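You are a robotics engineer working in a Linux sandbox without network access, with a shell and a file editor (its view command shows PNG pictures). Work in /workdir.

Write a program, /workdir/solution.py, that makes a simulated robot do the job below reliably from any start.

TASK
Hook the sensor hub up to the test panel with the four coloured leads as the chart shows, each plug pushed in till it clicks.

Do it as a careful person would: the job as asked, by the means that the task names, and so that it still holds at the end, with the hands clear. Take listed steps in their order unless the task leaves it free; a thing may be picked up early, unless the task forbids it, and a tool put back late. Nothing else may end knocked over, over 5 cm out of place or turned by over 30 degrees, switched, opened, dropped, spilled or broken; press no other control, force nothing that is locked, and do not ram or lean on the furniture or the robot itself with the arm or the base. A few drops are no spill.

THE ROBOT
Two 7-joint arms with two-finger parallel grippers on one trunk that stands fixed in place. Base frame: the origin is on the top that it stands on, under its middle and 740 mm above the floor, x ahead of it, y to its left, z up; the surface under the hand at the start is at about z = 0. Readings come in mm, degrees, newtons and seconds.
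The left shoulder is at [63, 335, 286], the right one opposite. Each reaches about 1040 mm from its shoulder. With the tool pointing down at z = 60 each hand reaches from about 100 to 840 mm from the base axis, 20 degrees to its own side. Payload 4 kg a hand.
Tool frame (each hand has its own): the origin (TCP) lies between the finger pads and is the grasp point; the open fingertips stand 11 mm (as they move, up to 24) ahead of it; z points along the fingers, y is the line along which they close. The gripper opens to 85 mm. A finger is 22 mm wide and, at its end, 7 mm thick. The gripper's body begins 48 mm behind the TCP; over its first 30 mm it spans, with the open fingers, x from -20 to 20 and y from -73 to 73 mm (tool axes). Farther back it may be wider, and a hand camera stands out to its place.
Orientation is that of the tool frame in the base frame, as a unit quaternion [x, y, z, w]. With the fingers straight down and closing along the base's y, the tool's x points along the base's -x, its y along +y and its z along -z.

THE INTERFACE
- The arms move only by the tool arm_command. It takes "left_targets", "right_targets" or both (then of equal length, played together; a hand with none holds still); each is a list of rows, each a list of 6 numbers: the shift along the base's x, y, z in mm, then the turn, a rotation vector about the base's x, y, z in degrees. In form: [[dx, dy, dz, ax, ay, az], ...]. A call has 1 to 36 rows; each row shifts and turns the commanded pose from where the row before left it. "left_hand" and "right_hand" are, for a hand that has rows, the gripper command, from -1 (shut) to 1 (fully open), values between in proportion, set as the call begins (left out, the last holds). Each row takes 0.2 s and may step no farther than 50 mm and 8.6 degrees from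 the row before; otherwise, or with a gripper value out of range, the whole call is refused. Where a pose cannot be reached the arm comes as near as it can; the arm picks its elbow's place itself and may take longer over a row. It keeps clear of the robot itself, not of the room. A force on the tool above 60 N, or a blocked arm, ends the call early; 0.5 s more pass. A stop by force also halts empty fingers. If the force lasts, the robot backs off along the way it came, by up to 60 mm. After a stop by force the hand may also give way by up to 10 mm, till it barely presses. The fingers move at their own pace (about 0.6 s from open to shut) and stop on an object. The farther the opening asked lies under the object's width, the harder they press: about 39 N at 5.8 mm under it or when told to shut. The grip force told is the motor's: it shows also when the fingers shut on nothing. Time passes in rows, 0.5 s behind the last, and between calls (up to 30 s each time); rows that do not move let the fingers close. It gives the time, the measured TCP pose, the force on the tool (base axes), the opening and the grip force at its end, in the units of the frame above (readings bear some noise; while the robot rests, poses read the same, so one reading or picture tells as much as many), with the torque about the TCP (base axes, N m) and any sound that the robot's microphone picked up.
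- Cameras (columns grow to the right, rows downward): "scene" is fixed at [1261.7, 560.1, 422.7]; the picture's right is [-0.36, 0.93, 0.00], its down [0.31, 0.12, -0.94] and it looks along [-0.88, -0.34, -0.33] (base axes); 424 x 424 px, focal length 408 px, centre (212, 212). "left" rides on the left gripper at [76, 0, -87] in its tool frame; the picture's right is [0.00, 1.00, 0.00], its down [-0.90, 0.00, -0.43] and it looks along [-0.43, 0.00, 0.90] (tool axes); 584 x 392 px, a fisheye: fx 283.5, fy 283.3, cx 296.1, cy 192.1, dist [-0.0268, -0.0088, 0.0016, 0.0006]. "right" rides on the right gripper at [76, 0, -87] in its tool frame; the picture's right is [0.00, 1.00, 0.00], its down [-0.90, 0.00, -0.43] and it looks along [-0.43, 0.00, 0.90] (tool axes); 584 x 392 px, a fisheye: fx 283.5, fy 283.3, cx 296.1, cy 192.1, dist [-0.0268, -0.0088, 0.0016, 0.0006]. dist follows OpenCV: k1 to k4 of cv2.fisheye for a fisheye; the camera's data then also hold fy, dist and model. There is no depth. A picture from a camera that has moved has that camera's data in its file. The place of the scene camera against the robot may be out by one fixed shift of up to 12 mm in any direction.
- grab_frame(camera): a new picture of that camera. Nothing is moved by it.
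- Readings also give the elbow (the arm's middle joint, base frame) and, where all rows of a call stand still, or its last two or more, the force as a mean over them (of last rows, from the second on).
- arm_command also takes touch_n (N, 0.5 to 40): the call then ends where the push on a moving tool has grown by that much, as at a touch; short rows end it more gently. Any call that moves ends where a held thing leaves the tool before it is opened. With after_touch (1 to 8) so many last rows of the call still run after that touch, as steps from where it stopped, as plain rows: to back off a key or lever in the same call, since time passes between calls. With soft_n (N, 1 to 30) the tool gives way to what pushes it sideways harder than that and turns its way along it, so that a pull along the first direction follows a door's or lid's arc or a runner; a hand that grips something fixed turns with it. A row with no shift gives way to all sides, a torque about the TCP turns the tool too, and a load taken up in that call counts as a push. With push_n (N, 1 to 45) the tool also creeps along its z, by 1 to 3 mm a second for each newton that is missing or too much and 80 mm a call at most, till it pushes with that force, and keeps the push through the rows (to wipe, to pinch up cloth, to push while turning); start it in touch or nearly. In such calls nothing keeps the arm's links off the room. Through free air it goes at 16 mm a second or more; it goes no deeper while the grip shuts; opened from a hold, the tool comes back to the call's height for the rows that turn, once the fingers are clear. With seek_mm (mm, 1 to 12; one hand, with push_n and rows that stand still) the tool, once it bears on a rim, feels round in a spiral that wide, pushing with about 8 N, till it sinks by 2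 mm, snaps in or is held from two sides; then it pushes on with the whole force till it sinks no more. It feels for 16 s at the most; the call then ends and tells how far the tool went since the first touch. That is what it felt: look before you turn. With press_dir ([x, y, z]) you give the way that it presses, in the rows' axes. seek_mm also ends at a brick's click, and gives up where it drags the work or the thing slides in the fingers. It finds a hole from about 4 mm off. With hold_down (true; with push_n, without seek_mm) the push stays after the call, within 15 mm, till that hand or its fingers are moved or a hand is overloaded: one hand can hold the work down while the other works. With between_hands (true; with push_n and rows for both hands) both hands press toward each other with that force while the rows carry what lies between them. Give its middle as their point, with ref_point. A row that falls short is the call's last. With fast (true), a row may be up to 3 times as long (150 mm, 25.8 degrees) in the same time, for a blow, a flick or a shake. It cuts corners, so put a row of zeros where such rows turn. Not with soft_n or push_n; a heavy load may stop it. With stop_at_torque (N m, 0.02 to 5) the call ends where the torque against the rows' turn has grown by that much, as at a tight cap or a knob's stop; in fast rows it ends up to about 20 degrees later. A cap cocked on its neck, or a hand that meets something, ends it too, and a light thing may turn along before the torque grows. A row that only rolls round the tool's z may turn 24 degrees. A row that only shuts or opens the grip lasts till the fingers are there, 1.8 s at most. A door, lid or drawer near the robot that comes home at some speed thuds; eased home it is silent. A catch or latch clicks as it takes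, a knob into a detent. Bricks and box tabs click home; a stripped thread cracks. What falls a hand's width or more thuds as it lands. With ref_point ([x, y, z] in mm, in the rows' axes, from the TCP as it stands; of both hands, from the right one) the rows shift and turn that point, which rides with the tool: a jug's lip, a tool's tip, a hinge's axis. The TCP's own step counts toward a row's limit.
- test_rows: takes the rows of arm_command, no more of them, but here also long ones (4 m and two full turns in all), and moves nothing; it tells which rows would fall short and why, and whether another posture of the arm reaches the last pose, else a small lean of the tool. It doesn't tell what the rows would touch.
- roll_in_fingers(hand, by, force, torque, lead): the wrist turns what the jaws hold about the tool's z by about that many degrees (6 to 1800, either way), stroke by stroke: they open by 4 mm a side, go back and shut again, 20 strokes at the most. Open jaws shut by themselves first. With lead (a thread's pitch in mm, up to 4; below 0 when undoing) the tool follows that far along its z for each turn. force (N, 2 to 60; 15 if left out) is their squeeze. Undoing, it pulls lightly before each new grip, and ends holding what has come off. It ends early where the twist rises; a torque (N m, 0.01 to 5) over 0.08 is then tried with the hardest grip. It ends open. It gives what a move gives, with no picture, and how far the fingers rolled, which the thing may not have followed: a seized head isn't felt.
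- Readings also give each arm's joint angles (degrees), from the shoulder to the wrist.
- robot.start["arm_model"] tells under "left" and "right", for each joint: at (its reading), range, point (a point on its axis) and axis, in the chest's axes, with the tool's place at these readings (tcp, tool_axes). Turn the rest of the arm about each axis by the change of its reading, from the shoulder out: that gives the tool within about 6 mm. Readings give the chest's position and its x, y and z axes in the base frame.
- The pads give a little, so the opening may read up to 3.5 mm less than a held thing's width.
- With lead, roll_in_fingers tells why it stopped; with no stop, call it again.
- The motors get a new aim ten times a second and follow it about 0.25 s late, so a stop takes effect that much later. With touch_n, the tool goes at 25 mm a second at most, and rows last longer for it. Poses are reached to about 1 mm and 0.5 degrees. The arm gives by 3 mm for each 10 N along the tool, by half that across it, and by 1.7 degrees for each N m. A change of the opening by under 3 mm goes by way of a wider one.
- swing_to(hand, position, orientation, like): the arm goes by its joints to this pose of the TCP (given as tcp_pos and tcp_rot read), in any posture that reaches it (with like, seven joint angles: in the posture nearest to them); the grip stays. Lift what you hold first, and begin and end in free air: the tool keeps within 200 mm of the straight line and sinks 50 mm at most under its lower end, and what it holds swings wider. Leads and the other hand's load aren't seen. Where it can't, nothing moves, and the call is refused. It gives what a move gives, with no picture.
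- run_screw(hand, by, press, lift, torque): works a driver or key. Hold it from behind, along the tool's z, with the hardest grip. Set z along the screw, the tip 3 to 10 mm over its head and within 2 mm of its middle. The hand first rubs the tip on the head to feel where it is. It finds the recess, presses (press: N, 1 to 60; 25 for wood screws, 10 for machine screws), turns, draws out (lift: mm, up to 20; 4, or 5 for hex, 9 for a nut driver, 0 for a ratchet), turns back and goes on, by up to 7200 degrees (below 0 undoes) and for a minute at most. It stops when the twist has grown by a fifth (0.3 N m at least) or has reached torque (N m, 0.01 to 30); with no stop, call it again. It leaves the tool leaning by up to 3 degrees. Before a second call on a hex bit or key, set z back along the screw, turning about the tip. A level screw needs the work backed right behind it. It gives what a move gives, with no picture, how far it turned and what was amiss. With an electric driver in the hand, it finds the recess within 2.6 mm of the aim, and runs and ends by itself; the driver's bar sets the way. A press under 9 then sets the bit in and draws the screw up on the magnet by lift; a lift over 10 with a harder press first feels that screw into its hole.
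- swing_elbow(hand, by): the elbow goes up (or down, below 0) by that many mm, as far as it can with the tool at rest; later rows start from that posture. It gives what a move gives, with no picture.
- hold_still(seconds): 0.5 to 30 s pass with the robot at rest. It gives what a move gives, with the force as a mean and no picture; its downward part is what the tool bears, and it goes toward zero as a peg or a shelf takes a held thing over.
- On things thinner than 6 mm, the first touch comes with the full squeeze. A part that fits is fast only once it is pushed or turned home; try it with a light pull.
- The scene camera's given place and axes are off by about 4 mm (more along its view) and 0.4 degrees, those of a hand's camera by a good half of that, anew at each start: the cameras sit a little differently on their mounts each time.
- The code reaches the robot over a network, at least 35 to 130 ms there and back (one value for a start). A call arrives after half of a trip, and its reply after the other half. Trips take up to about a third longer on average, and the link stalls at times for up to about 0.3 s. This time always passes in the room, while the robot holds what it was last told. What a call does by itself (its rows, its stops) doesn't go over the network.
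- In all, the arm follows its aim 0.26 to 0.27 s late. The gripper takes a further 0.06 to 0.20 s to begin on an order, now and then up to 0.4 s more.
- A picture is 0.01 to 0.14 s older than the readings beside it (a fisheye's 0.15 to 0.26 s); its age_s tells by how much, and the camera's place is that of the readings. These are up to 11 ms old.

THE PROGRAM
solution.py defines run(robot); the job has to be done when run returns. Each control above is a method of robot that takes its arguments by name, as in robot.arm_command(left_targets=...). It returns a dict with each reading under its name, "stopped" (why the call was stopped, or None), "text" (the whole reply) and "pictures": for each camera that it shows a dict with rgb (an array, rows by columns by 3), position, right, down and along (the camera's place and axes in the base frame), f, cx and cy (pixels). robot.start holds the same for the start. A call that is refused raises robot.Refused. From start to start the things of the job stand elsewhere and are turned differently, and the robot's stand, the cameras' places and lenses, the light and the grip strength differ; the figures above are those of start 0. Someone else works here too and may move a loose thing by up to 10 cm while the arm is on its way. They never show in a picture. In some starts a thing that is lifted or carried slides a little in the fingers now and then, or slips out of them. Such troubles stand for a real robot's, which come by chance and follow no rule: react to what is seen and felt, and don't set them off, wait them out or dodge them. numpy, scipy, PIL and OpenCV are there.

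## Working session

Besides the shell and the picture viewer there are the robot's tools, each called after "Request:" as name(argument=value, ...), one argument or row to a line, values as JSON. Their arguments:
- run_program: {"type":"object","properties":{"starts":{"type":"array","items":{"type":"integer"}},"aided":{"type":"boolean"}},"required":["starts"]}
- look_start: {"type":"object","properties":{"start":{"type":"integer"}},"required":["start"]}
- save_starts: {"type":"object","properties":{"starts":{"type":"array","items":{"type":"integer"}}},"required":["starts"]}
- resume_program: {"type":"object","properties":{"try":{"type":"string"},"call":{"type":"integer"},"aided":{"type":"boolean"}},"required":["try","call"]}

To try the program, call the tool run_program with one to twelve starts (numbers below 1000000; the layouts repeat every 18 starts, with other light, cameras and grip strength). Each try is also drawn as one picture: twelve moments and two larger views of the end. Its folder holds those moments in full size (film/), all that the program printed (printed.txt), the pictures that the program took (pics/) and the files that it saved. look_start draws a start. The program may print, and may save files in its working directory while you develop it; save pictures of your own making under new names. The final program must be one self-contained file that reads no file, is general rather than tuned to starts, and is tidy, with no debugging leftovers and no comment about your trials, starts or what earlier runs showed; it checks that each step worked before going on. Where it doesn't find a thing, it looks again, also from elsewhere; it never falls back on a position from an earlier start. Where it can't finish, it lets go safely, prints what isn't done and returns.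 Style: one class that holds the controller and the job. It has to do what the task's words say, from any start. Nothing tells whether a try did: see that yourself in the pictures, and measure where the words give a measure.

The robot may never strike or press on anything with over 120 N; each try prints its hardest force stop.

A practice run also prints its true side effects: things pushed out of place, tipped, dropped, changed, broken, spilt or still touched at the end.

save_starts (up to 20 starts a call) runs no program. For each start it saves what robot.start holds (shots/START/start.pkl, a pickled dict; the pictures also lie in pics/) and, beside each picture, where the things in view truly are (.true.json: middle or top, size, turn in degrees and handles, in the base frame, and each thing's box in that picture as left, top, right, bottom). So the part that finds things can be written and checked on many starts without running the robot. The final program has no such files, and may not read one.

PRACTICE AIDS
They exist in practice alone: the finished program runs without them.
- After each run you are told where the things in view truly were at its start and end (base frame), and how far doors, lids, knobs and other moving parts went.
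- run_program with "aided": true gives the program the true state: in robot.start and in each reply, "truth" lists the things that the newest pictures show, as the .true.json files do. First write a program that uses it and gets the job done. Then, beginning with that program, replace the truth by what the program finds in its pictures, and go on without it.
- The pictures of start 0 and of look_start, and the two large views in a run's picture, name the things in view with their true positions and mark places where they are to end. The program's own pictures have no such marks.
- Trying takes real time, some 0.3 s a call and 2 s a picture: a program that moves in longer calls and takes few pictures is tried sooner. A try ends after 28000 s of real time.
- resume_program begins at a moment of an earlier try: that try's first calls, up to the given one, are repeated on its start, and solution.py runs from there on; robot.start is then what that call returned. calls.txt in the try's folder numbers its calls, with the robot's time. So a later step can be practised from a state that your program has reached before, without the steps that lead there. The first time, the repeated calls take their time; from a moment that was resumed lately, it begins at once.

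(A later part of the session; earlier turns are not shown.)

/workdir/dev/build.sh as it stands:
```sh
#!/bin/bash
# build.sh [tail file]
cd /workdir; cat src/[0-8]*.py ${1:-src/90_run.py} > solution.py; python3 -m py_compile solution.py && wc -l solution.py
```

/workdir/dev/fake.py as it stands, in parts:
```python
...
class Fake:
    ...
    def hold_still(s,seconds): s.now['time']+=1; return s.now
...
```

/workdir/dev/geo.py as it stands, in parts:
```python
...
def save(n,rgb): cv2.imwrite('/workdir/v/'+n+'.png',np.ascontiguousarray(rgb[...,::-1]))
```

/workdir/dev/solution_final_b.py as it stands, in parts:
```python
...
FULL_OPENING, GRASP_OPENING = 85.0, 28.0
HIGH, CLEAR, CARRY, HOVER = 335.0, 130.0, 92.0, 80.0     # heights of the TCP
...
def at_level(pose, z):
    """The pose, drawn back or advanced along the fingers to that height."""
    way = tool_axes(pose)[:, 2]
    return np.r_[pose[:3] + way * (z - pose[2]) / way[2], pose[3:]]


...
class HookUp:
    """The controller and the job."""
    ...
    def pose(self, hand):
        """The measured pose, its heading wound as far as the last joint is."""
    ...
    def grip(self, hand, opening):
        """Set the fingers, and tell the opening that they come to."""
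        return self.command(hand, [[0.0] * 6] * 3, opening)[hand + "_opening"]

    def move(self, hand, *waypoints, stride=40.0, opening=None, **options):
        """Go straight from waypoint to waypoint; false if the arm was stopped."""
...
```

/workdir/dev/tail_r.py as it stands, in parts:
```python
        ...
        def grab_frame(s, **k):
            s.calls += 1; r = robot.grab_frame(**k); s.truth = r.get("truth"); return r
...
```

```bash
cd /workdir; cat src/50_leads* src/60_plan* src/90_run*
```

```text
    # ---------------------------------------------------------------- the leads

    def lead_pixels(self, picture, colour):
        """Mask of the pixels that have a lead's colour."""
        return self.coloured(picture, HUES[colour], 0.42 if colour in ("yellow", "orange") else 0.27, 0.08)

    @staticmethod
    def plug_outline(picture, directions, point, axis):
        """For each ray, how far it is within a plug's coloured part (in pixels), and where along the plug it passes."""
        offset = point - picture["position"]
        stations = np.arange(-44.0, 10.0, 1.0)
        centres = offset + stations[:, None] * axis
        misses = np.sqrt(np.maximum((centres ** 2).sum(-1) - (directions @ centres.T) ** 2, 0))
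        inside = (np.interp(stations, PLUG_STATIONS, PLUG_RADII) - misses).max(-1)
        slant = directions @ axis
        sine = np.sqrt(1 - slant ** 2)
        along = (slant * (directions @ offset) - offset @ axis) / sine ** 2
        aside = np.cross(directions, axis) @ offset / sine
        surface = along - np.sqrt(np.maximum(PLUG_RADIUS ** 2 - aside ** 2, 0)) * slant / sine
        return np.minimum(inside, -surface * sine) * picture["f"] / length(offset), along, aside

    def fit_plug(self, picture, colour, place, guesses, stiffness):
        """Fit a plug's outline to the picture. place turns numbers into the plug's point and axis; the best of
        the guesses is refined and held near by the stiffness. Gives the numbers, and the share that matches."""
        own = self.lead_pixels(picture, colour)
        point, _ = place(guesses[0])
        column, row = project(picture, point).astype(int)
        reach = int(58 * picture["f"] / length(point - picture["position"]))
        window = np.s_[max(row - reach, 0):max(row + reach, 1), max(column - reach, 0):max(column + reach, 1)]
        if own[window].sum() < 12:
            return guesses[0], 0.0
        chroma = (picture["chroma"] * ndimage.binary_dilation(own, iterations=2))[window]
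        cover = np.clip(chroma / np.maximum(0.9 * ndimage.maximum_filter(chroma, 5), 0.1), 0, 1)
        hidden = np.any([self.lead_pixels(picture, other)[window] for other in HUES if other != colour], 0)
        usable = ~ndimage.binary_dilation(hidden)
        pixels = np.moveaxis(np.indices(own.shape)[::-1], 0, -1)[window]
        shuffled = np.random.default_rng(0).permutation(usable.sum())
        directions, cover = rays(picture, pixels[usable][shuffled]), cover[usable][shuffled]

        def near(numbers, every=1):
            _, along, aside = self.plug_outline(picture, directions[::every], *place(numbers))
            return np.flatnonzero((along > -41) & (along < 18) & (abs(aside) < 12)) * every

        def drawn(numbers, chosen):
            return 0.5 + 0.5 * np.tanh(self.plug_outline(picture, directions[chosen], *place(numbers))[0])

        def match(numbers, every=1):
            chosen = near(numbers, every)
            model = drawn(numbers, chosen)
            return np.minimum(model, cover[chosen]).sum() / (np.maximum(model, cover[chosen]).sum() + 1e-6)

        guess = max(guesses, key=lambda g: match(g, len(cover) // 2500 + 1))
        change = np.zeros(len(guess))
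        for _ in range(2):
            chosen = near(guess + change)
            change = optimize.least_squares(lambda x: np.r_[drawn(guess + x, chosen) - cover[chosen], x * stiffness],
                                            change, max_nfev=15, xtol=1e-3).x
        return guess + change, match(guess + change)

    def see_leads(self, picture):
        """Per colour, the loose plugs that the picture shows on the table and the points of the cable."""
        bench = self.bench()
        open_view = np.ones(picture["grey"].shape, np.uint8)
        for socket in self.sockets:
            if socket["filled"]:
                mouth, way = self.mouth(socket)
                for point in mouth - np.arange(10, 56, 4)[:, None] * way:
                    radius = 11 * picture["f"] / length(point - picture["position"])
                    cv2.circle(open_view, tuple(project(picture, point).astype(int)), int(radius), 0, -1)
        leads, thinnest = {}, int(1 + 1.6 * picture["f"] / picture["position"][2])
        for colour in HUES:
            own = ndimage.binary_opening(self.lead_pixels(picture, colour), np.ones((thinnest, thinnest)))
            patches, _ = ndimage.label(own, np.ones((3, 3)))
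            own &= (np.bincount(patches.ravel()) >= 14)[patches] & (open_view > 0)
            pixels = np.argwhere(own)[:, ::-1]
            points = at_height(picture, pixels, CABLE_RADIUS + 0.5)
            right, out, _ = self.box_frame(bench, points).T
            sight = points - picture["position"]
            keep = (out > -80) & (out < 520) & (abs(right) < 620) & (length(sight) < -2.4 * sight[:, 2])
            keep &= self.gap_to_fixtures(points) > 0
            own[tuple(pixels[~keep].T[::-1])] = False
            _, cell, size = np.unique(points[keep, :2] // 3, axis=0, return_inverse=True, return_counts=True)
            cable = np.array([np.bincount(cell.ravel(), values) / size for values in points[keep].T]).T
            leads[colour] = {"plugs": self.find_plugs(picture, colour, own), "cable": cable.reshape(-1, 3)}
        return leads

    def find_plugs(self, picture, colour, own):
        """Plugs at the thick places of a lead."""
        crossing = np.any([self.lead_pixels(picture, other) for other in HUES if other != colour], 0)
        closed = ndimage.binary_closing(own, np.ones((3, 3)), int(900 / picture["position"][2]) + 1)
        bridged = closed & ndimage.binary_dilation(crossing)
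        depth = cv2.distanceTransform((own | bridged).astype(np.uint8), cv2.DIST_L2, cv2.DIST_MASK_PRECISE)
        pixels = np.argwhere(depth > 1.9)
        points = at_height(picture, pixels[:, ::-1], PLUG_RADIUS)
        widths = (2 * depth[tuple(pixels.T)] - 1) * length(points - picture["position"]) / picture["f"]
        plugs = []
        for _ in range(5):
            if not len(widths) or widths.max() < 11:
                break
            around = length(points - points[widths.argmax()]) < 14
            middle = points[around & (widths > 0.75 * widths.max())].mean(0)
            headings = np.arange(0.0, 360.0, 20.0)
            guesses = np.c_[(middle + 11 * unit(headings))[:, :2], headings]
            fits = [self.fit_plug(picture, colour, lambda g: (np.r_[g[:2], PLUG_RADIUS], unit(g[2])), half, 0.01)
                    for half in np.split(guesses, 2)]
            (x, y, heading), match = max(fits, key=lambda fit: fit[1])
            point = np.array([x, y, PLUG_RADIUS])
            axis, aside = unit(heading), unit(heading + 90)
            collar = sample(picture, picture["grey"], sheet(point + 7 * axis, axis, aside, 8, 10, 1.0), 1.0)
            nose = sample(picture, picture["grey"], sheet(point + 21 * axis, axis, aside, 6, 6, 1.0), 1.0)
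            dark_nose = np.percentile(nose, 30) < 0.35 * np.percentile(collar, 80)
            if match > (0.66 if dark_nose else 0.82) and all(length(point - plug["point"]) > 18 for plug in plugs):
                body = point + np.arange(-22, 13)[:, None] * axis
                plugs.append({"colour": colour, "point": point, "heading": heading, "match": match,
                              "covered": sample(picture, crossing.astype(np.float32), body).sum() > 2,
                              "range": length(point - picture["position"])})
            apart = length(points - middle) > 19
            points, widths = points[apart], widths[apart]
        return plugs

    def closeness(self, picture, points):
        """How well a hand camera's picture shows points on the table; 0 for those that are hidden or out of it."""
        (column, row), sight = project(picture, points).T, points - picture["position"]
        lines = points[:, None] - sight[:, None] * np.linspace(0.08, 0.9, 22)[:, None]
        shown = (abs(column - picture["cx"]) < 260) & (row > 0) & (row < 215) & (length(sight) < -2.4 * sight[:, 2])
        return (shown & (self.gap_to_fixtures(lines).min(-1) > 0)) / length(sight)

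    def look_at_leads(self, skip):
        """Look down on each half of the bench; skip leaves out so many of the best places to look from."""
        bench, pictures = self.bench(), []
        working = min(HANDS, key=self.parked)
        first = 1 if self.box_frame(bench, self.pose(working)[:3])[0] > 0 else -1
        for side in (first, -first):
            points = self.lattice(bench, side * np.array([30, 140, 270, 420]), (20, 170, 320), (PLUG_RADIUS,))
            places = self.lattice(bench, side * np.arange(110, 331, 40), range(80, 301, 40), (300, 360))
            pictures += self.views(points, UP, places, 1, skip)
        self.leads = {colour: {"plugs": [], "cable": np.zeros((0, 3))} for colour in HUES}
        for k, picture in enumerate(pictures):
            for colour, seen in self.see_leads(picture).items():
                closeness = np.array([self.closeness(other, seen["cable"]) for other in pictures])
                lead = self.leads[colour]
                lead["plugs"] += seen["plugs"]
                lead["cable"] = np.r_[lead["cable"], seen["cable"][closeness[k] == closeness.max(0)]]
        for colour, lead in self.leads.items():
            plugs = []
            for plug in sorted(lead["plugs"], key=lambda plug: plug["range"] / 3000 - plug["match"]):
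                if all(length(plug["point"] - other["point"]) > 35 for other in plugs):
                    plugs.append(plug)
            lead["plugs"] = plugs[:len(self.open_sockets(colour))]

    @staticmethod
    def find_again(thing, leads):
        """The plug, or the piece of cable, that lies nearest to where one was seen before; None if there is none."""
        lead = leads[thing["colour"]]
        if "match" in thing:
            near = [plug for plug in lead["plugs"] if length(plug["point"] - thing["point"]) < 130]
            return min(near, key=lambda plug: length(plug["point"] - thing["point"]), default=None)
        distances = length(lead["cable"] - thing["point"])
        if distances.min(initial=np.inf) > 30:
            return None
        piece = lead["cable"][length(lead["cable"] - lead["cable"][distances.argmin()]) < 15]
        return dict(thing, point=piece.mean(0), heading=heading_of(np.linalg.svd(piece - piece.mean(0))[2][0]))

    def trace(self, colour):
        """Evenly spaced points along a lead, from one end of what was seen of it to the other."""
        points = self.leads[colour]["cable"]
        if len(points) < 30:
            return points[:0]
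        tree = cKDTree(points)
        links = csgraph.minimum_spanning_tree(tree.sparse_distance_matrix(tree, 130.0))
        _, parts = csgraph.connected_components(links, directed=False)
        path = [np.flatnonzero(parts == np.bincount(parts).argmax())[0]]
        for _ in range(2):
            distances, previous = csgraph.dijkstra(links, directed=False, indices=path[0], return_predecessors=True)
            path = [np.where(np.isfinite(distances), distances, -1).argmax()]
        while previous[path[-1]] >= 0:
            path.append(previous[path[-1]])
        line = ndimage.gaussian_filter1d(points[path], 2.5, axis=0, mode="nearest")
        along = np.r_[0, np.cumsum(length(np.diff(line, axis=0)))]
        return np.array([np.interp(np.arange(0, along[-1], TRACE_STEP), along, values) for values in line.T]).T

    # ---------------------------------------------------------------- choosing the next step

    def open_sockets(self, colour):
        """The empty sockets that take a colour, from left to right."""
        sockets = [socket for socket in self.sockets if socket["colour"] == colour and not socket["filled"]]
        return sorted(sockets, key=self.side_of)

    def side_of(self, socket):
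        """-1 for a socket of the left box, 1 for one of the right box."""
        return np.sign(self.box_frame(self.bench(), self.mouth(socket)[0])[0])

    def socket_for(self, plug):
        """The socket that a plug goes into: while there are two, the one on its own side of the lead."""
        behind = np.r_[self.leads[plug["colour"]]["cable"], [plug["point"] - unit(plug["heading"])]]
        offset = plug["point"] - behind.mean(0)
        return self.open_sockets(plug["colour"])[-1 if offset @ unit(self.bench()["heading"] - 90) > 0 else 0]

    @staticmethod
    def other_leads(colour, leads):
        """Points on the other leads' cables, and points along their plugs' axes."""
        others = [lead for other, lead in leads.items() if other != colour]
        plugs = [plug["point"] + along * unit(plug["heading"]) for lead in others for plug in lead["plugs"]
                 for along in range(-20, 21, 5)]
        return np.concatenate([lead["cable"] for lead in others]), np.reshape(plugs, (-1, 3))

    def crowding(self, thing, point, leads):
        """Whether another cable lies where the fingers would shut, and whether they can't get at the thing at all."""
        cables, plugs = self.other_leads(thing["colour"], leads)
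        frame = np.array([unit(thing["heading"]), unit(thing["heading"] + 90)]).T
        sweep = np.array([FINGER_WIDTH / 2 + 2, GRASP_OPENING / 2 + FINGER_THICKNESS + 2])
        crowded = (abs((cables - point) @ frame) < sweep).all(1).sum() > 1
        hemmed_in = (abs((plugs - point) @ frame) < sweep + PLUG_RADIUS).all(1).any()
        return crowded, hemmed_in or (thing["covered"] if "match" in thing else crowded)

    @staticmethod
    def grasp_pose(point, angles, gap):
        """The pose with those angles that has the fingers about the point, their tips that far over the table."""
        pose = np.r_[point, angles]
        axes = tool_axes(pose)
        height = gap + abs(axes[2]) @ (FINGER_WIDTH / 2, GRASP_OPENING / 2 + FINGER_THICKNESS, FINGER_TIP)
        return at_level(pose, height)

    def strain(self, hand, poses):
        """A cost for poses near the arm's limits or near things; infinite for those out of the question."""
        if self.reach_margin(hand, poses).min() < 3:
            return np.inf
        gap = self.clearance(hand, poses, GRASP_OPENING, once_parked=True).min()
        if gap < 4:
            return np.inf
        return np.clip((25 - self.reach_margin(hand, poses, 0.0).min()) / 25, 0, 2) + max(12 - gap, 0) / 8

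    def grasps(self, thing, leads, slides=(-10, -3, -15, -24, 6), pitches=(0, 15, -15, 32, -32)):
        """Ways to take hold of a plug, or of a cable at a point, from either side, each with its cost."""
        plug = "match" in thing
        for slide in slides if plug else (0,):
            point = thing["point"] + slide * unit(thing["heading"])
            crowded, blocked = self.crowding(thing, point, leads)
            gap = OVER_CABLES if crowded and plug else ON_TABLE
            rolls = (0, 12, -12) if plug and not crowded else (0,)
            for hand, reverse, pitch, roll in itertools.product(HANDS, (0, 180), pitches, rolls):
                for pose in self.windings(hand, self.grasp_pose(point, (thing["heading"] + reverse, pitch, roll), gap)):
                    descent = np.array([at_level(pose, CLEAR), at_level(pose, HOVER), pose])
                    cost = (self.strain(hand, descent) + 3.5 * crowded + 8 * blocked
                            + 0.7 * (plug and slide != -10) + abs(pitch) / 20 + abs(roll) / 8 + reverse / 600
                            + 0.4 * self.parked(hand) + self.past_failures(hand, pose))
                    if np.isfinite(cost):
                        yield {"cost": cost, "thing": thing, "hand": hand, "pose": pose, "gap": gap, "blocked": blocked}

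    def past_failures(self, hand, pose):
        """A cost for grasping where, and more for grasping as, it came to nothing before."""
        return sum(2.5 + 2.5 * (failure["hand"] == hand and abs(failure["pose"][3] - pose[3]) < 45)
                   for failure in self.failures if length(failure["pose"][:2] - pose[:2]) < 35)

    @staticmethod
    def hold_on(plug, pose):
        """How a plug on the table sits in fingers that shut on it at the pose."""
        axes = tool_axes(pose)
        point, axis = (plug["point"] - pose[:3]) @ axes, unit(plug["heading"]) @ axes
        return np.array([point[0], point[2], np.degrees(np.arctan2(axis[2], -axis[0]))])

    def before(self, socket, hold, heading, distance, nose_up=NOSE_UP[0]):
        """The pose, of about that heading, in which a held plug points at the socket with its nose that far off."""
        mouth, way = self.mouth(socket)
        point, axis = self.in_tool(hold)
        pitch = nearest_turn(2 * hold[2]) / 2 - nose_up * np.sign(axis[0])
        pose = np.r_[mouth, heading + nearest_turn(2 * (heading_of(way) - heading)) / 2, pitch, 0.0]
        pose[:3] -= distance * way + tool_axes(pose) @ (point + NOSE_END * axis)
        return pose

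    def insertions(self, plug, socket, leads):
        """Ways to bring a plug into its socket, turning it so that the lead makes no loop, each with its cost."""
        turn = nearest_turn(self.boxes[socket["box"]]["heading"] - plug["heading"], 90 * self.side_of(socket))
        for grasp in self.grasps(plug, leads, (-10, -3, -15), (0, 15, -15)):
            hand, heading, hold = grasp["hand"], grasp["pose"][3] + turn, self.hold_on(plug, grasp["pose"])
            poses = np.array([self.before(socket, hold, heading, 30), self.before(socket, hold, heading, -SEATED, 2.0)])
            cost = grasp["cost"] + self.strain(hand, poses)
            if np.isfinite(cost):
                yield dict(grasp, cost=cost, socket=socket, goal=poses[0])

    def transfers(self, thing, place, leads):
        """Ways to take a plug, or a point of a cable, to a place on the table, each with its cost."""
        for grasp in self.grasps(thing, leads):
            goal = np.r_[grasp["pose"][:2] + (place - thing["point"])[:2], grasp["pose"][2:]]
            cost = grasp["cost"] + self.strain(grasp["hand"], np.array([goal, at_level(goal, CARRY)]))
            if np.isfinite(cost):
                yield dict(grasp, cost=cost, place=place, goal=at_level(goal, CARRY))

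    def roominess(self, socket, points):
        """How well a plug would lie at the points, up to 1: clear of things, in reach of an arm that serves it."""
        def reach(hand, places):
            poses = np.c_[places, heading_of(places - self.shoulder[hand]) + 180, np.zeros((len(places), 2))]
            return self.reach_margin(hand, poses)

        mouth, way = self.mouth(socket)
        reaches = [reach(hand, points + 20 * UP) for hand in HANDS if reach(hand, np.array([mouth - 66 * way]))[0] > 3]
        others = np.concatenate([*self.other_leads(socket["colour"], self.leads), [mouth]])
        right, out, _ = self.box_frame(self.bench(), points).T
        return np.min([np.max(reaches or [np.zeros(len(points))], 0) / 60,
                       (self.gap_to_fixtures(points + 60 * UP) - 40) / 80,
                       (self.gap_to_fixtures(points + 270 * UP) - 35) / 40,
                       (out - 30) / 60, (330 - out) / 60, (460 - abs(right)) / 60,
                       0.2 + cKDTree(others).query(points)[0] / 55, np.ones(len(points))], 0)

    def line_from_end(self, socket):
        """Points along a lead from its end that is meant for the socket, and where it leaves a plug that is in."""
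        line, anchor = self.trace(socket["colour"]), None
        outward = self.side_of(socket) * self.box_frame(self.bench(), line)[:, 0]
        for other in self.sockets:
            if other["colour"] == socket["colour"] and other["filled"]:
                mouth, way = self.mouth(other)
                anchor = mouth - 50 * way
                outward = length(line - anchor)
        return (line[::-1] if len(line) and outward[0] < outward[-1] else line), anchor

    def cheapest_pull(self, socket, plugs):
        """The best way to pull the end of a lead that is meant for the socket to a better place, if there is any."""
        colour, (line, anchor) = socket["colour"], self.line_from_end(socket)
        things = [(0.0, plug) for plug in plugs]
        if len(line) > 8:
            seen = cKDTree(self.leads[colour]["cable"]).query(line)[0] < 4
            headings = heading_of(np.gradient(line, axis=0))
            things += [(k * TRACE_STEP, {"colour": colour, "point": line[k], "heading": headings[k]})
                       for k in range(4, len(line) - (4 if anchor is None else 7)) if seen[k - 1:k + 2].all()]
        shifts = np.concatenate([distance * unit(np.arange(0.0, 360.0, 22.5)) for distance in (60, 100, 150, 210)])
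        best = {"cost": np.inf}
        for along, thing in things:
            if next(self.grasps(thing, self.leads), None) is None:
                continue
            tail, places = line[0] - thing["point"] if along else np.zeros(3), thing["point"] + shifts
            trailing = np.tile(thing["point"] + tail, (len(shifts), 1))
            for share in np.linspace(0, 1, 12):
                offset = trailing - (thing["point"] + share * shifts)
                trailing -= offset * np.maximum(1 - length(tail) / (length(offset) + 1e-9), 0)[:, None]
            stiffness = 1 / (1 + (along / 70) ** 2)
            room = (stiffness * self.roominess(socket, places + tail)
                    + (1 - stiffness) * self.roominess(socket, trailing))
            moved = stiffness * length(shifts) + (1 - stiffness) * length(trailing - thing["point"] - tail)
            costs = 6 * (1 - room) + 5 * np.maximum(1 - moved / 60, 0) + length(shifts) / 200 + along / 150
            out = self.box_frame(self.bench(), places)[:, 1]
            costs[(out < 50) | (out > 300)] = np.inf
            if anchor is not None:
                slack = max(LEAD_LENGTH - along - 100, length(thing["point"] - anchor))
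                costs[length(places - anchor) > slack] = np.inf
            for k in np.argsort(costs)[:12]:
                if costs[k] < best["cost"]:
                    options = [dict(option, cost=option["cost"] + costs[k], socket=socket)
                               for option in self.transfers(thing, places[k], self.leads)]
                    best = min([best, *options], key=lambda option: option["cost"])
        return best

    def next_step(self):
        """What to do next, or None. The ends nearest the middle go first, before other leads come to lie on them."""
        ranked = []
        for socket in self.sockets:
            if socket["filled"]:
                continue
            plugs = [plug for plug in self.leads[socket["colour"]]["plugs"] if self.socket_for(plug) is socket]
            options = [option for plug in plugs for option in self.insertions(plug, socket, self.leads)]
            step = min(options, key=lambda option: option["cost"], default={"cost": np.inf})
            if step["cost"] > DEAR:
                step = min(step, self.cheapest_pull(socket, plugs), key=lambda option: option["cost"])
            if np.isfinite(step["cost"]):
                end = plugs[0]["point"] if plugs else self.line_from_end(socket)[0][0]
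                remoteness = length(self.box_frame(self.bench(), end) * (1, 0.7, 0))
                urgency = 5 * ("place" in step) if plugs else -5
                trouble = step["cost"] / 2 + 4 * max(step["cost"] - POOR, 0) + 1.5 * socket["tries"]
                ranked.append((remoteness / 30 + trouble - urgency, step))
        return min(ranked, key=lambda entry: entry[0], default=(0, None))[1]



def run(robot):
    job = HookUp(robot)
    try:
        job.work()
    except (RuntimeError, robot.Refused) as trouble:
        print("giving up:", trouble)
    finally:
        job.finish()
```

```bash
cd /workdir; sed -n 98,135p src/10_motion.py; ls; ls tries 2>/dev/null | tail -20; cat dev/tail.py; cat dev/tail_f.py; cat dev/ed.py
```

```text
    def gap_to_chart(self, points):
        """Distance from the room behind the boxes, anywhere in which the chart may stand."""
        if not self.boxes:
            return points[..., 2] - CHART_HEIGHT
        right, out, height = np.moveaxis(self.box_frame(self.bench(), points), -1, 0)
        return np.max([out + 70 + 0.3 * height, height - CHART_HEIGHT - 10, abs(right) - 420], 0)

    def bench(self):
        """The boxes taken as one."""
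        return {"middle": np.mean([box["middle"] for box in self.boxes], 0),
                "heading": float(heading_of(sum(unit(box["heading"]) for box in self.boxes)))}

    def clearance(self, hand, poses, opening=None, once_parked=False):
        """The hand's least distance from things at each pose: as it is now, or empty and at that opening;
        with the other arm where it is now, or where it will be once parked."""
        balls = self.hand_balls(self.opening[hand] if opening is None else opening)
        if self.hold[hand] is not None and opening is None:
            point, axis = self.in_tool(self.hold[hand])
            balls = np.r_[balls, [[*(point + along * axis), PLUG_RADIUS] for along in (-20, 0, NOSE_END - PLUG_RADIUS)]]
        points = poses[..., None, :3] + balls[:, :3] @ np.swapaxes(tool_axes(poses), -1, -2)
        gaps = [self.gap_to_fixtures(points), self.gap_to_chart(points)]
        for socket in self.sockets:
            if socket["filled"]:
                mouth, way = self.mouth(socket)
                gaps += [gap_to_rod(points, mouth, mouth - 30 * way, PLUG_RADIUS),
                         gap_to_rod(points, mouth, mouth - 46 * way, 4)]
        other = HANDS[hand == "left"]
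        shoulder = self.shoulder[other]
        if once_parked:
            joints = [shoulder, shoulder + (self.parking_place(other) - shoulder) * (0.2, 0.2, 0) + UPPER_ARM * UP]
        else:
            pose = self.pose(other)
            joints = [shoulder, np.array(self.now[other + "_elbow"]), shoulder + self.wrist(other, pose), pose[:3]]
        gaps += [gap_to_rod(points, a, b, r) for a, b, r in zip(joints, joints[1:], (60, 60, 100))]
        return (np.min(gaps, 0) - balls[:, 3]).min(-1)

    def mouth(self, socket):
        """The middle of a socket's ring, and the way in."""
__pycache__
dev
pics
runs
shots
solution.py
src
start0
v


def run(robot):
    import pickle, time, traceback
    job = HookUp(robot)
    out = open("log.txt", "w")
    class Proxy:
        truth, calls = None, 0
        def __getattr__(s, k):
            if k in ("arm_command", "hold_still", "swing_to"): s.calls += 1
            return getattr(robot, k)
        def test_rows(s, **k):
            s.calls += 1; r = robot.test_rows(**k)
            if "would fall short" in r["text"]: note("  TEST", r["text"][r["text"].find("short") + 6:][:110])
            return r
        def grab_frame(s, **k):
            s.calls += 1; r = robot.grab_frame(**k); s.truth = r.get("truth"); return r
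    job.robot = Proxy()
    def fmt(v):
        if isinstance(v, np.ndarray): return str(v.round(1).tolist()) if v.size < 10 else f"<{v.shape}>"
        if isinstance(v, (float, np.floating)): return f"{v:.2f}"
            if "rgb" in v: return "<pic>"
            return "{" + " ".join(f"{k}:{fmt(x)}" for k, x in v.items() if k not in ("range", "filled", "gap", "goal", "tries")) + "}"
        if isinstance(v, (list, tuple)): return "(" + ",".join(fmt(x) for x in v[:8]) + ")"
        return "fn" if callable(v) else str(v)
    def note(*a):
        out.write(f"{job.now['time']:6.1f} #{job.robot.calls} " + " ".join(fmt(x) for x in a) + "\n"); out.flush()
    def wrap(name, args=True, result=True, only=lambda r: True, extra=lambda *a: ""):
        f = getattr(job, name)
        def g(*a, **k):
            t = time.process_time(); r = f(*a, **k)
            if only(r): note(name, *(a if args else ()), "->", r if result else "", extra(*a), f"cpu{time.process_time() - t:.0f}" if time.process_time() - t > 3 else "")
            return r
        setattr(job, name, g)
    pics = []
    ph = job.photograph
    def photo(hand):
        p = ph(hand)
        import sys
        caller = sys._getframe(1).f_code.co_name
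        if caller == "views": caller = sys._getframe(2).f_code.co_name
        pics.append(dict(tag=caller, hand=hand, picture={k: p[k] for k in p if k not in ("grey", "chroma", "hue", "saturation")}, pose=job.pose(hand), time=job.now["time"],
                         boxes=list(job.boxes), sockets=[dict(s) for s in job.sockets], hold=job.hold[hand], truth=job.robot.truth, call=job.robot.calls))
        note("PIC", len(pics) - 1, caller, hand, job.pose(hand))
        return p
    job.photograph = photo
    fp = job.fit_plug
    def fit(*a):
        r = fp(*a)
        import sys
        if sys._getframe(1).f_code.co_name != "find_plugs": note("  fit", a[1], a[3][0], r)
        return r
    job.fit_plug = fit
    cmd = job.command
    def command(hand, rows, opening=None, **o):
        r = cmd(hand, rows, opening, **o)
        more = {k: r[k] for k in r if k in ("heard",) or "first touch" in k}
        if more or o.get("push_n") or (r["stopped"] and "as was asked" not in r["stopped"]):
            note("  CMD", hand, job.pose(hand), str(r["stopped"])[:90], more, r[hand + "_contact_force"], r[hand + "_opening"])
        return r
    job.command = command
    wrap("next_step"); wrap("see_hold", extra=lambda h, c: job.hold[h]); wrap("carry", False, only=lambda r: not r, extra=lambda h, g: (job.pose(h), job.now["stopped"], job.now[h + "_contact_force"])); wrap("hover", False); wrap("come_down", False)
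    wrap("pinch", False, extra=lambda g: job.now[g["hand"] + "_opening"]); wrap("push_in", False, extra=lambda h, s, _, n: (job.pose(h) - job.before(s, job.hold[h], _, 0, n)) if job.hold[h] is not None else "")
    wrap("lay_down"); wrap("twisted", only=lambda r: r, extra=lambda h: job.now[h + "_joint angles"]); wrap("park", only=lambda r: not r); wrap("pull", False); wrap("plug_in", False)
    wrap("can_follow", only=lambda r: not r); wrap("route", only=lambda r: r is None); wrap("arrived", only=lambda r: not r, extra=lambda h, *a: job.pose(h))
    wrap("look_at_leads", extra=lambda *a: " | ".join(c[0] + str(len(l["cable"])) + " " + " ".join(f"{job.box_frame(job.bench(), p['point'])[:2].round().tolist()}/{nearest_turn(p['heading'] - job.bench()['heading']):.0f}/{p['match']:.2f}" for p in l["plugs"]) for c, l in job.leads.items()))
    try:
        try:
            job.work()
        except (RuntimeError, robot.Refused) as trouble:
            print("giving up:", trouble)
        job.finish()
        note("END")
    finally:
        pickle.dump(pics, open("log.pkl", "wb"))


def run(robot):
    import pickle, time, traceback
    job = HookUp(robot)
    out = open("log.txt", "w")
    class Proxy:
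        truth, calls = None, 0
        def __getattr__(s, k):
            if k in ("arm_command", "hold_still", "swing_to"): s.calls += 1
            return getattr(robot, k)
        def test_rows(s, **k):
            s.calls += 1; r = robot.test_rows(**k)
            if "would fall short" in r["text"]: note("  TEST", r["text"][r["text"].find("short") + 6:][:110])
            return r
        def grab_frame(s, **k):
            s.calls += 1; r = robot.grab_frame(**k); s.truth = r.get("truth"); return r
    job.robot = Proxy()
    def fmt(v):
        if isinstance(v, np.ndarray): return str(v.round(1).tolist()) if v.size < 10 else f"<{v.shape}>"
        if isinstance(v, (float, np.floating)): return f"{v:.2f}"
            if "rgb" in v: return "<pic>"
            return "{" + " ".join(f"{k}:{fmt(x)}" for k, x in v.items() if k not in ("range", "filled", "gap", "goal", "tries")) + "}"
        if isinstance(v, (list, tuple)): return "(" + ",".join(fmt(x) for x in v[:8]) + ")"
        return "fn" if callable(v) else str(v)
    def note(*a):
        out.write(f"{job.now['time']:6.1f} #{job.robot.calls} " + " ".join(fmt(x) for x in a) + "\n"); out.flush()
    def wrap(name, args=True, result=True, only=lambda r: True, extra=lambda *a: ""):
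        f = getattr(job, name)
        def g(*a, **k):
            t = time.process_time(); r = f(*a, **k)
            if only(r): note(name, *(a if args else ()), "->", r if result else "", extra(*a), f"cpu{time.process_time() - t:.0f}" if time.process_time() - t > 3 else "")
            return r
        setattr(job, name, g)
    pics = []
    ph = job.photograph
    def photo(hand):
        p = ph(hand)
        import sys
        caller = sys._getframe(1).f_code.co_name
        if caller == "views": caller = sys._getframe(2).f_code.co_name
        pics.append(dict(tag=caller, hand=hand, picture={k: p[k] for k in p if k not in ("grey", "chroma", "hue", "saturation")}, pose=job.pose(hand), time=job.now["time"],
                         boxes=list(job.boxes), sockets=[dict(s) for s in job.sockets], hold=job.hold[hand], truth=job.robot.truth, call=job.robot.calls))
        note("PIC", len(pics) - 1, caller, hand, job.pose(hand))
        return p
    job.photograph = photo
    fp = job.fit_plug
    def fit(*a):
        r = fp(*a)
        import sys
        if sys._getframe(1).f_code.co_name != "find_plugs": note("  fit", a[1], a[3][0], r)
        return r
    job.fit_plug = fit
    cmd = job.command
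    def command(hand, rows, opening=None, **o):
        r = cmd(hand, rows, opening, **o)
        more = {k: r[k] for k in r if k in ("heard",) or "first touch" in k}
        if more or o.get("push_n") or (r["stopped"] and "as was asked" not in r["stopped"]):
            note("  CMD", hand, job.pose(hand), str(r["stopped"])[:90], more, r[hand + "_contact_force"], r[hand + "_opening"])
        return r
    job.command = command
    wrap("next_step"); wrap("see_hold", extra=lambda h, c: job.hold[h]); wrap("carry", False, only=lambda r: not r, extra=lambda h, g: (job.pose(h), job.now["stopped"], job.now[h + "_contact_force"])); wrap("hover", False); wrap("come_down", False)
    wrap("pinch", False, extra=lambda g: job.now[g["hand"] + "_opening"]); wrap("push_in", False, extra=lambda h, s, _, n: (job.pose(h) - job.before(s, job.hold[h], _, 0, n)) if job.hold[h] is not None else "")
    wrap("lay_down"); wrap("twisted", only=lambda r: r, extra=lambda h: job.now[h + "_joint angles"]); wrap("park", only=lambda r: not r); wrap("pull", False); wrap("plug_in", False)
    wrap("can_follow", only=lambda r: not r); wrap("route", only=lambda r: r is None); wrap("arrived", only=lambda r: not r, extra=lambda h, *a: job.pose(h))
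    wrap("look_at_leads", extra=lambda *a: " | ".join(c[0] + str(len(l["cable"])) + " " + " ".join(f"{job.box_frame(job.bench(), p['point'])[:2].round().tolist()}/{nearest_turn(p['heading'] - job.bench()['heading']):.0f}/{p['match']:.2f}" for p in l["plugs"]) for c, l in job.leads.items()))
    # fault injection, practice only
    count = {"n": 0, "armed": None}
    def lose(hand):
        note("INJECT drop", job.pose(hand))
        robot.arm_command(**{hand + "_targets": [[0.0] * 6] * 5, hand + "_hand": -0.4})
        robot.arm_command(**{hand + "_targets": [[0, 0, 10.0, 0, 0, 0]] * 2})
        job.now = robot.arm_command(**{hand + "_targets": [[0.0] * 6] * 5, hand + "_hand": -1})
        job.robot.calls += 3
    plug_in, carry, pinch, ease_off = job.plug_in, job.carry, job.pinch, job.ease_off
    def plug_in2(step):
        count["n"] += 1; count["armed"] = {2: "mid", 3: "fore", 5: "end", 6: "aft", 8: "socket"}.get(count["n"])
        r = plug_in(step); count["armed"] = None; return r
    def pinch2(g):
        if count["armed"] in ("fore", "aft"):
            d = (6 if count["armed"] == "fore" else -6) * unit(g["thing"]["heading"]); note("INJECT slide", d)
            g["thing"] = dict(g["thing"], point=g["thing"]["point"] + d); g["pose"] = g["pose"] + np.r_[d, 0, 0, 0]
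        return pinch(g)
    def carry2(hand, goal):
        if count["armed"] in ("mid", "end"):
            carry(hand, goal if count["armed"] == "end" else at_level((goal + job.pose(hand)) / 2, CARRY)); count["armed"] = None
            lose(hand); return False
        return carry(hand, goal)
    def ease2(hand):
        ease_off(hand)
        if count["armed"] == "socket":
            count["armed"] = None; note("INJECT in socket")
            job.now = robot.arm_command(**{hand + "_targets": [[0.0] * 6] * 5, hand + "_hand": -0.4})
            robot.arm_command(**{hand + "_targets": [[0, 0, 8.0, 0, 0, 0]] * 3})
            job.now = robot.arm_command(**{hand + "_targets": [[0.0] * 6] * 5, hand + "_hand": -1})
            job.robot.calls += 3
    job.plug_in, job.carry, job.pinch, job.ease_off = plug_in2, carry2, pinch2, ease2
    try:
        try:
            job.work()
        except (RuntimeError, robot.Refused) as trouble:
            print("giving up:", trouble)
        job.finish()
        note("END")
    finally:
        pickle.dump(pics, open("log.pkl", "wb"))
def sub(f,a,b):
    s=open('/workdir/src/'+f).read(); assert s.count(a)==1,(f,a,s.count(a)); open('/workdir/src/'+f,'w').write(s.replace(a,b))
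def cut(f,a,b,new):
    s=open('/workdir/src/'+f).read(); assert s.count(a)==1,(f,a,s.count(a)); i=s.index(a); j=s.index(b,i) if b else len(s); open('/workdir/src/'+f,'w').write(s[:i]+new+s[j:])
```

```bash
cd /workdir; ls runs | tail -16; ls runs/030*/ runs/030*/pics; cat runs/030*/printed.txt; sed -n 300,340p runs/028_start180004/calls.txt | cut -c1-220
```

```text
027_start34
027_start41019
028_start180000
028_start180003
028_start180004
028_start180005
028_start180007
028_start180009
028_start180012
028_start180013
028_start180014
028_start180015
028_start180016
028_start180017
029_start180004
030_start180004
runs/030_start180004/:
calls.txt
film
film.png
pics
printed.txt
solution.py

runs/030_start180004/pics:
370_scene.json
370_scene.png
371_left.json
371_left.png
374_scene.json
374_scene.png
375_left.json
375_left.png
378_scene.json
378_scene.png
379_left.json
379_left.png
down [ 352. -290.   29.  138.   -0.    0.] 4.2 [0.2, -0.2, 0.3] [([381.0, -394.0, 12.0], 30.0), ([213.0, -250.0, 13.0], None), ([564.0, -558.0, 8.0], None)]
open [ 352. -290.   29.  138.   -0.    0.] 28.0 [0.5, -0.6, -0.2] [([374.0, -392.0, 24.0], 50.0), ([201.0, -248.0, 14.0], None), ([564.0, -558.0, 8.0], None)]
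up [ 352. -289.  129.  138.   -0.    0.] 28.0 [-0.7, 0.0, -0.4] [([390.0, -387.0, 74.0], 145.0), ([237.0, -266.0, 24.0], None), ([560.0, -565.0, 8.0], None)]
300 734.2 s test_rows
301 736.8 s arm_command
302 737.9 s hold_still
303 738.0 s grab_frame
304 738.4 s test_rows
305 747.0 s arm_command
306 748.1 s arm_command
307 748.2 s test_rows
308 751.1 s arm_command
309 752.2 s hold_still
310 752.3 s grab_frame
311 757.0 s test_rows
312 759.6 s arm_command
313 759.9 s test_rows
314 768.5 s arm_command
315 771.7 s arm_command
316 772.8 s hold_still
317 772.9 s grab_frame
318 773.5 s test_rows
319 774.3 s arm_command
320 779.2 s arm_command
321 780.0 s arm_command
322 781.6 s arm_command
323 781.7 s test_rows
324 791.0 s arm_command
325 795.8 s arm_command
326 797.2 s arm_command
327 798.8 s arm_command
328 799.7 s test_rows
329 808.3 s arm_command
330 810.1 s arm_command
331 810.2 s test_rows
332 814.0 s arm_command
333 815.1 s hold_still
334 815.2 s grab_frame
335 815.5 s test_rows
336 819.1 s arm_command
337 819.4 s test_rows
338 827.2 s arm_command
339 828.6 s arm_command
340 829.7 s hold_still
```

```bash
cd /workdir; python3 -c "
from PIL import Image
ims=[Image.open(f'runs/030_start180004/pics/{n}.png').convert('RGB') for n in ('375_left','379_left')]
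W=Image.new('RGB',(1168*1,784*2))
W.paste(ims[0].resize((1168,784),Image.LANCZOS),(0,0)); W.paste(ims[1].resize((1168,784),Image.LANCZOS),(0,784)); W.save('v/z.png')
s=Image.open('runs/030_start180004/pics/378_scene.png').convert('RGB'); s.resize((1060,1060),Image.LANCZOS).save('v/z2.png')
"
```

```text
(no output)
```

View /workdir/v/z.png

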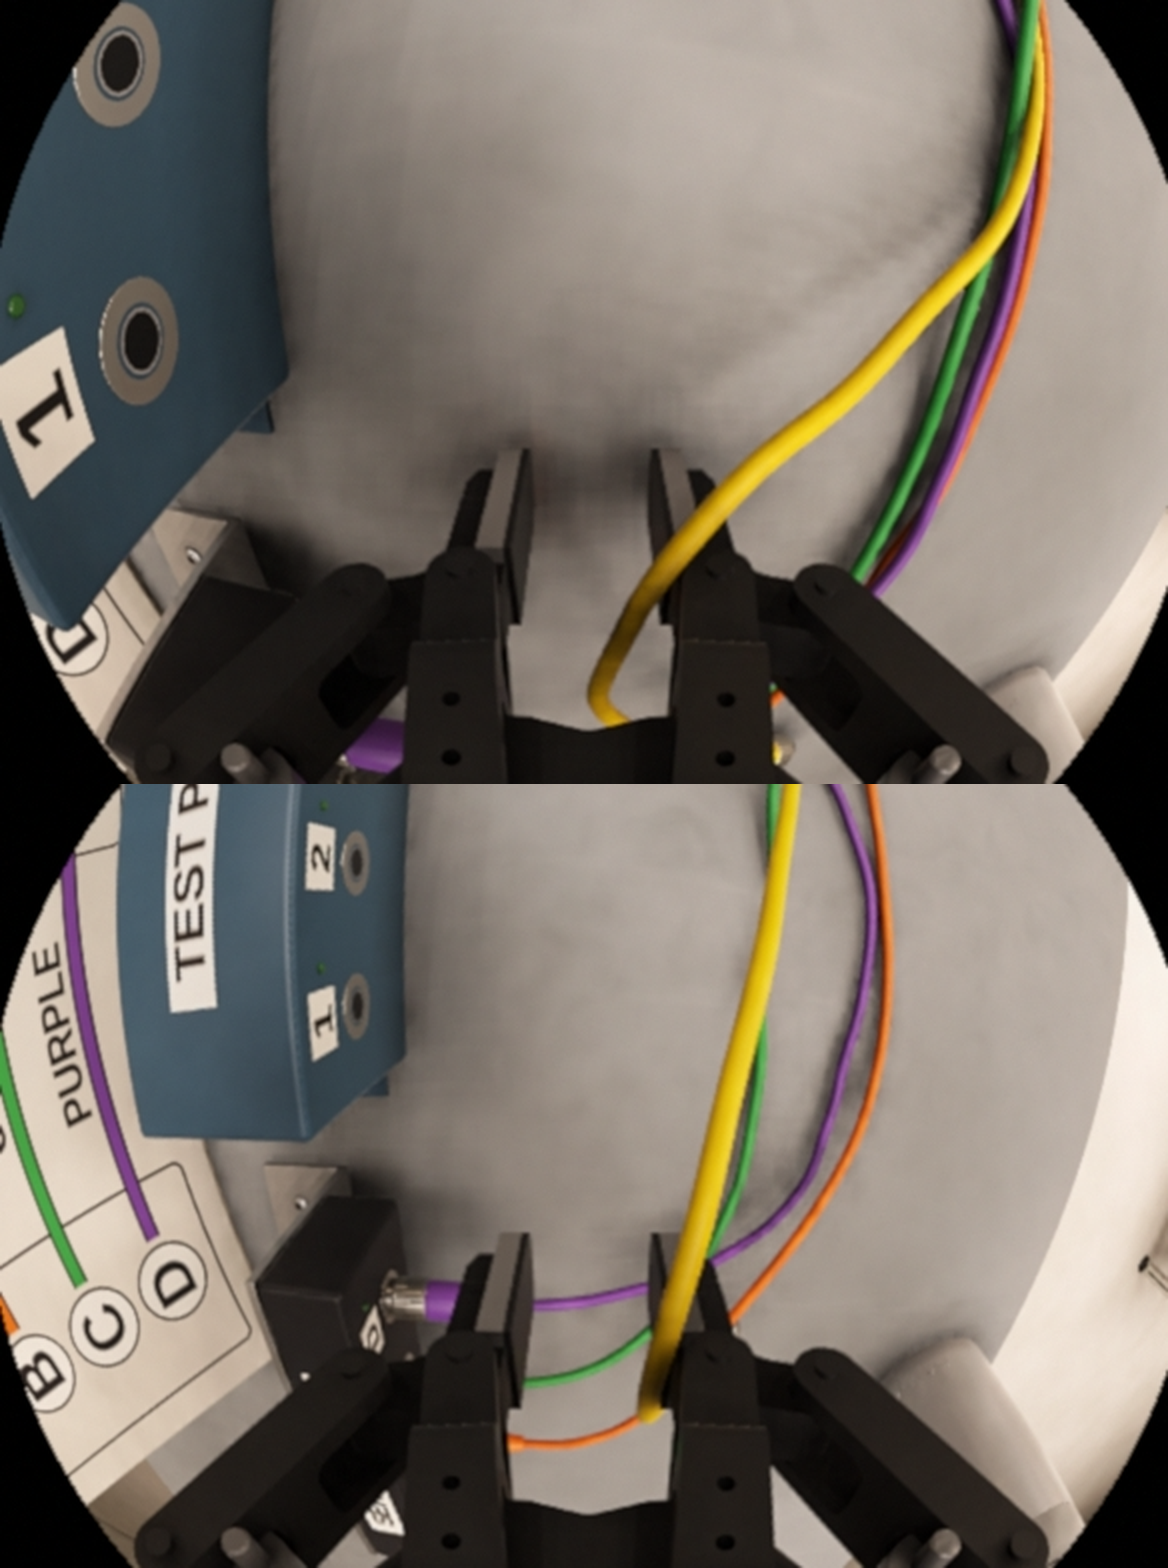

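View /workdir/v/z2.png

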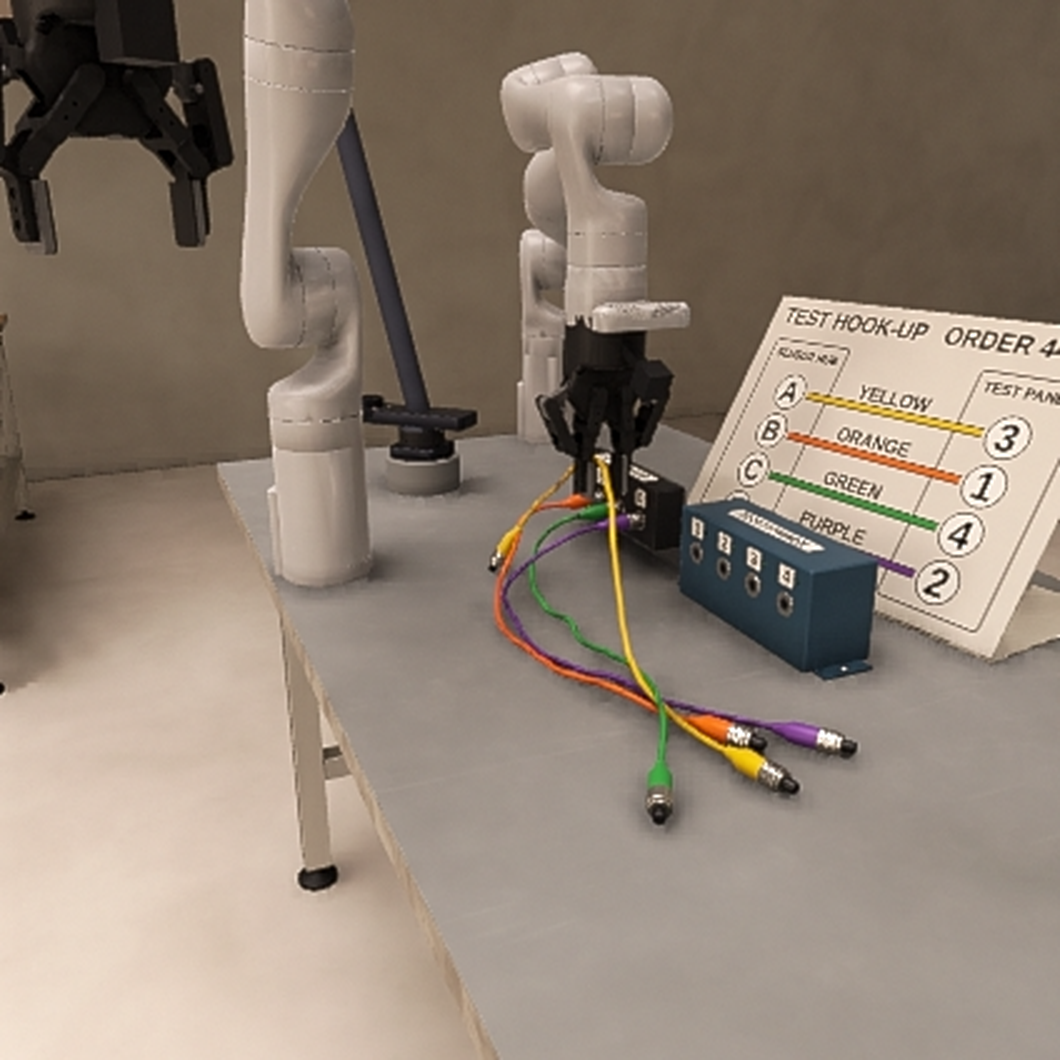

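```bash
cd /workdir; cat > dev/tail_p.py <<'EOF'



def run(robot):
    np.set_printoptions(suppress=True)
    job = HookUp(robot); hand = "left"
    def show(tag):
        job.now = robot.hold_still(seconds=0.5)
        for cam in ("scene", "left"):
            r = robot.grab_frame(camera=cam)
        t = r["truth"]; t = t["things"] if isinstance(t, dict) else t
        print(tag, job.pose(hand).round(0), job.now[hand + "_opening"], job.now[hand + "_contact_force"], [(x["centre"], x.get("top_z")) for x in t if "yellow" in x["name"]])
    low = job.pose(hand)
    job.grip(hand, GRASP_OPENING)
    job.move(hand, at_level(job.pose(hand), CLEAR)); show("up")
    job.grip(hand, FULL_OPENING); show("wide up")
    job.move(hand, at_level(low, low[2] + 3)); show("wide down")
    job.move(hand, at_level(low, CLEAR)); show("wide up again")
EOF
dev/build.sh dev/tail_p.py
```

```text
1369 solution.py
```

Request:
resume_program(
  try="028_start180004",
  call=325,
  aided=true,
)

```text
start 180004: the program ran to its end; ended at 809 s after 17 calls; force stops 0; side effects: hookup yellow lead is still touched; picture: runs/031_start180004/film.png
truly, at the start (base frame, mm): green lead middle [344.0, -482.0, 3.0]; green plug middle [138.0, -301.0, 8.0], turned 52.0 degrees; green plug middle [548.0, -665.0, 8.0], turned 53.0 degrees; yellow lead middle [224.0, -297.0, 3.0]; yellow plug middle [4.0, -123.0, 8.0], turned 56.0 degrees; yellow plug middle [444.0, -471.0, 8.0], turned 62.0 degrees; purple lead middle [282.0, -221.0, 4.0]; purple plug middle [77.0, -39.0, 8.0], turned -148.0 degrees; purple plug middle [494.0, -392.0, 8.0], turned -34.0 degrees; orange lead middle [387.0, -300.0, 3.0]; orange plug middle [216.0, -79.0, 8.0], turned 56.0 degrees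; orange plug middle [559.0, -521.0, 8.0], turned 158.0 degrees; hook-up chart middle [596.0, -111.0, 133.0], turned -37.0 degrees
truly, at the end (base frame, mm): green lead middle [370.0, -391.0, 16.0]; green plug middle [320.0, -173.0, 51.0], turned -40.0 degrees; green plug middle [503.0, -619.0, 9.0], turned -165.0 degrees; yellow lead middle [373.0, -394.0, 62.0]; yellow plug middle [228.0, -263.0, 26.0], turned -136.0 degrees; yellow plug middle [560.0, -565.0, 8.0], turned 57.0 degrees; purple lead middle [368.0, -396.0, 13.0]; purple plug middle [352.0, -205.0, 52.0], turned -31.0 degrees; purple plug middle [589.0, -507.0, 8.0], turned -98.0 degrees; orange lead middle [322.0, -368.0, 26.0]; orange plug middle [287.0, -141.0, 51.0], turned 138.0 degrees; orange plug middle [529.0, -525.0, 9.0], turned 74.0 degrees; hook-up chart middle [596.0, -111.0, 133.0], turned -37.0 degrees
up [ 351. -289.  129.  138.   -0.    0.] 28.2 [-1.0, 0.3, -0.6] [([389.0, -387.0, 74.0], 145.0), ([236.0, -266.0, 24.0], None), ([560.0, -564.0, 8.0], None)]
wide up [ 351. -289.  129.  138.   -0.    0.] 84.5 [-0.7, 0.3, -0.5] [([374.0, -394.0, 62.0], 132.0), ([229.0, -263.0, 26.0], None), ([560.0, -565.0, 8.0], None)]
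wide down [ 353. -290.   33.  138.   -0.    0.] 84.5 [-0.5, 0.5, -0.2] [([373.0, -390.0, 40.0], 101.0), ([227.0, -262.0, 26.0], None), ([563.0, -560.0, 8.0], None)]
wide up again [ 351. -290.  129.  138.   -0.    0.] 84.5 [-0.6, 0.4, -0.4] [([373.0, -394.0, 62.0], 132.0), ([228.0, -263.0, 26.0], None), ([560.0, -565.0, 8.0], None)]
```

```bash
cd /workdir; ls runs/031*/pics | grep png; python3 -c "
from PIL import Image
import glob
L=sorted(glob.glob('runs/031*/pics/*_left.png')); S=sorted(glob.glob('runs/031*/pics/*_scene.png'))
W=Image.new('RGB',(584+392,392*len(L)))
for i,(l,s) in enumerate(zip(L,S)):
    W.paste(Image.open(l).convert('RGB'),(0,392*i)); W.paste(Image.open(s).convert('RGB').crop((160,130,330,300)).resize((392,392),Image.LANCZOS),(584,392*i))
W.save('v/z.png')
"
```

```text
372_scene.png
373_left.png
376_scene.png
377_left.png
380_scene.png
381_left.png
384_scene.png
385_left.png
```

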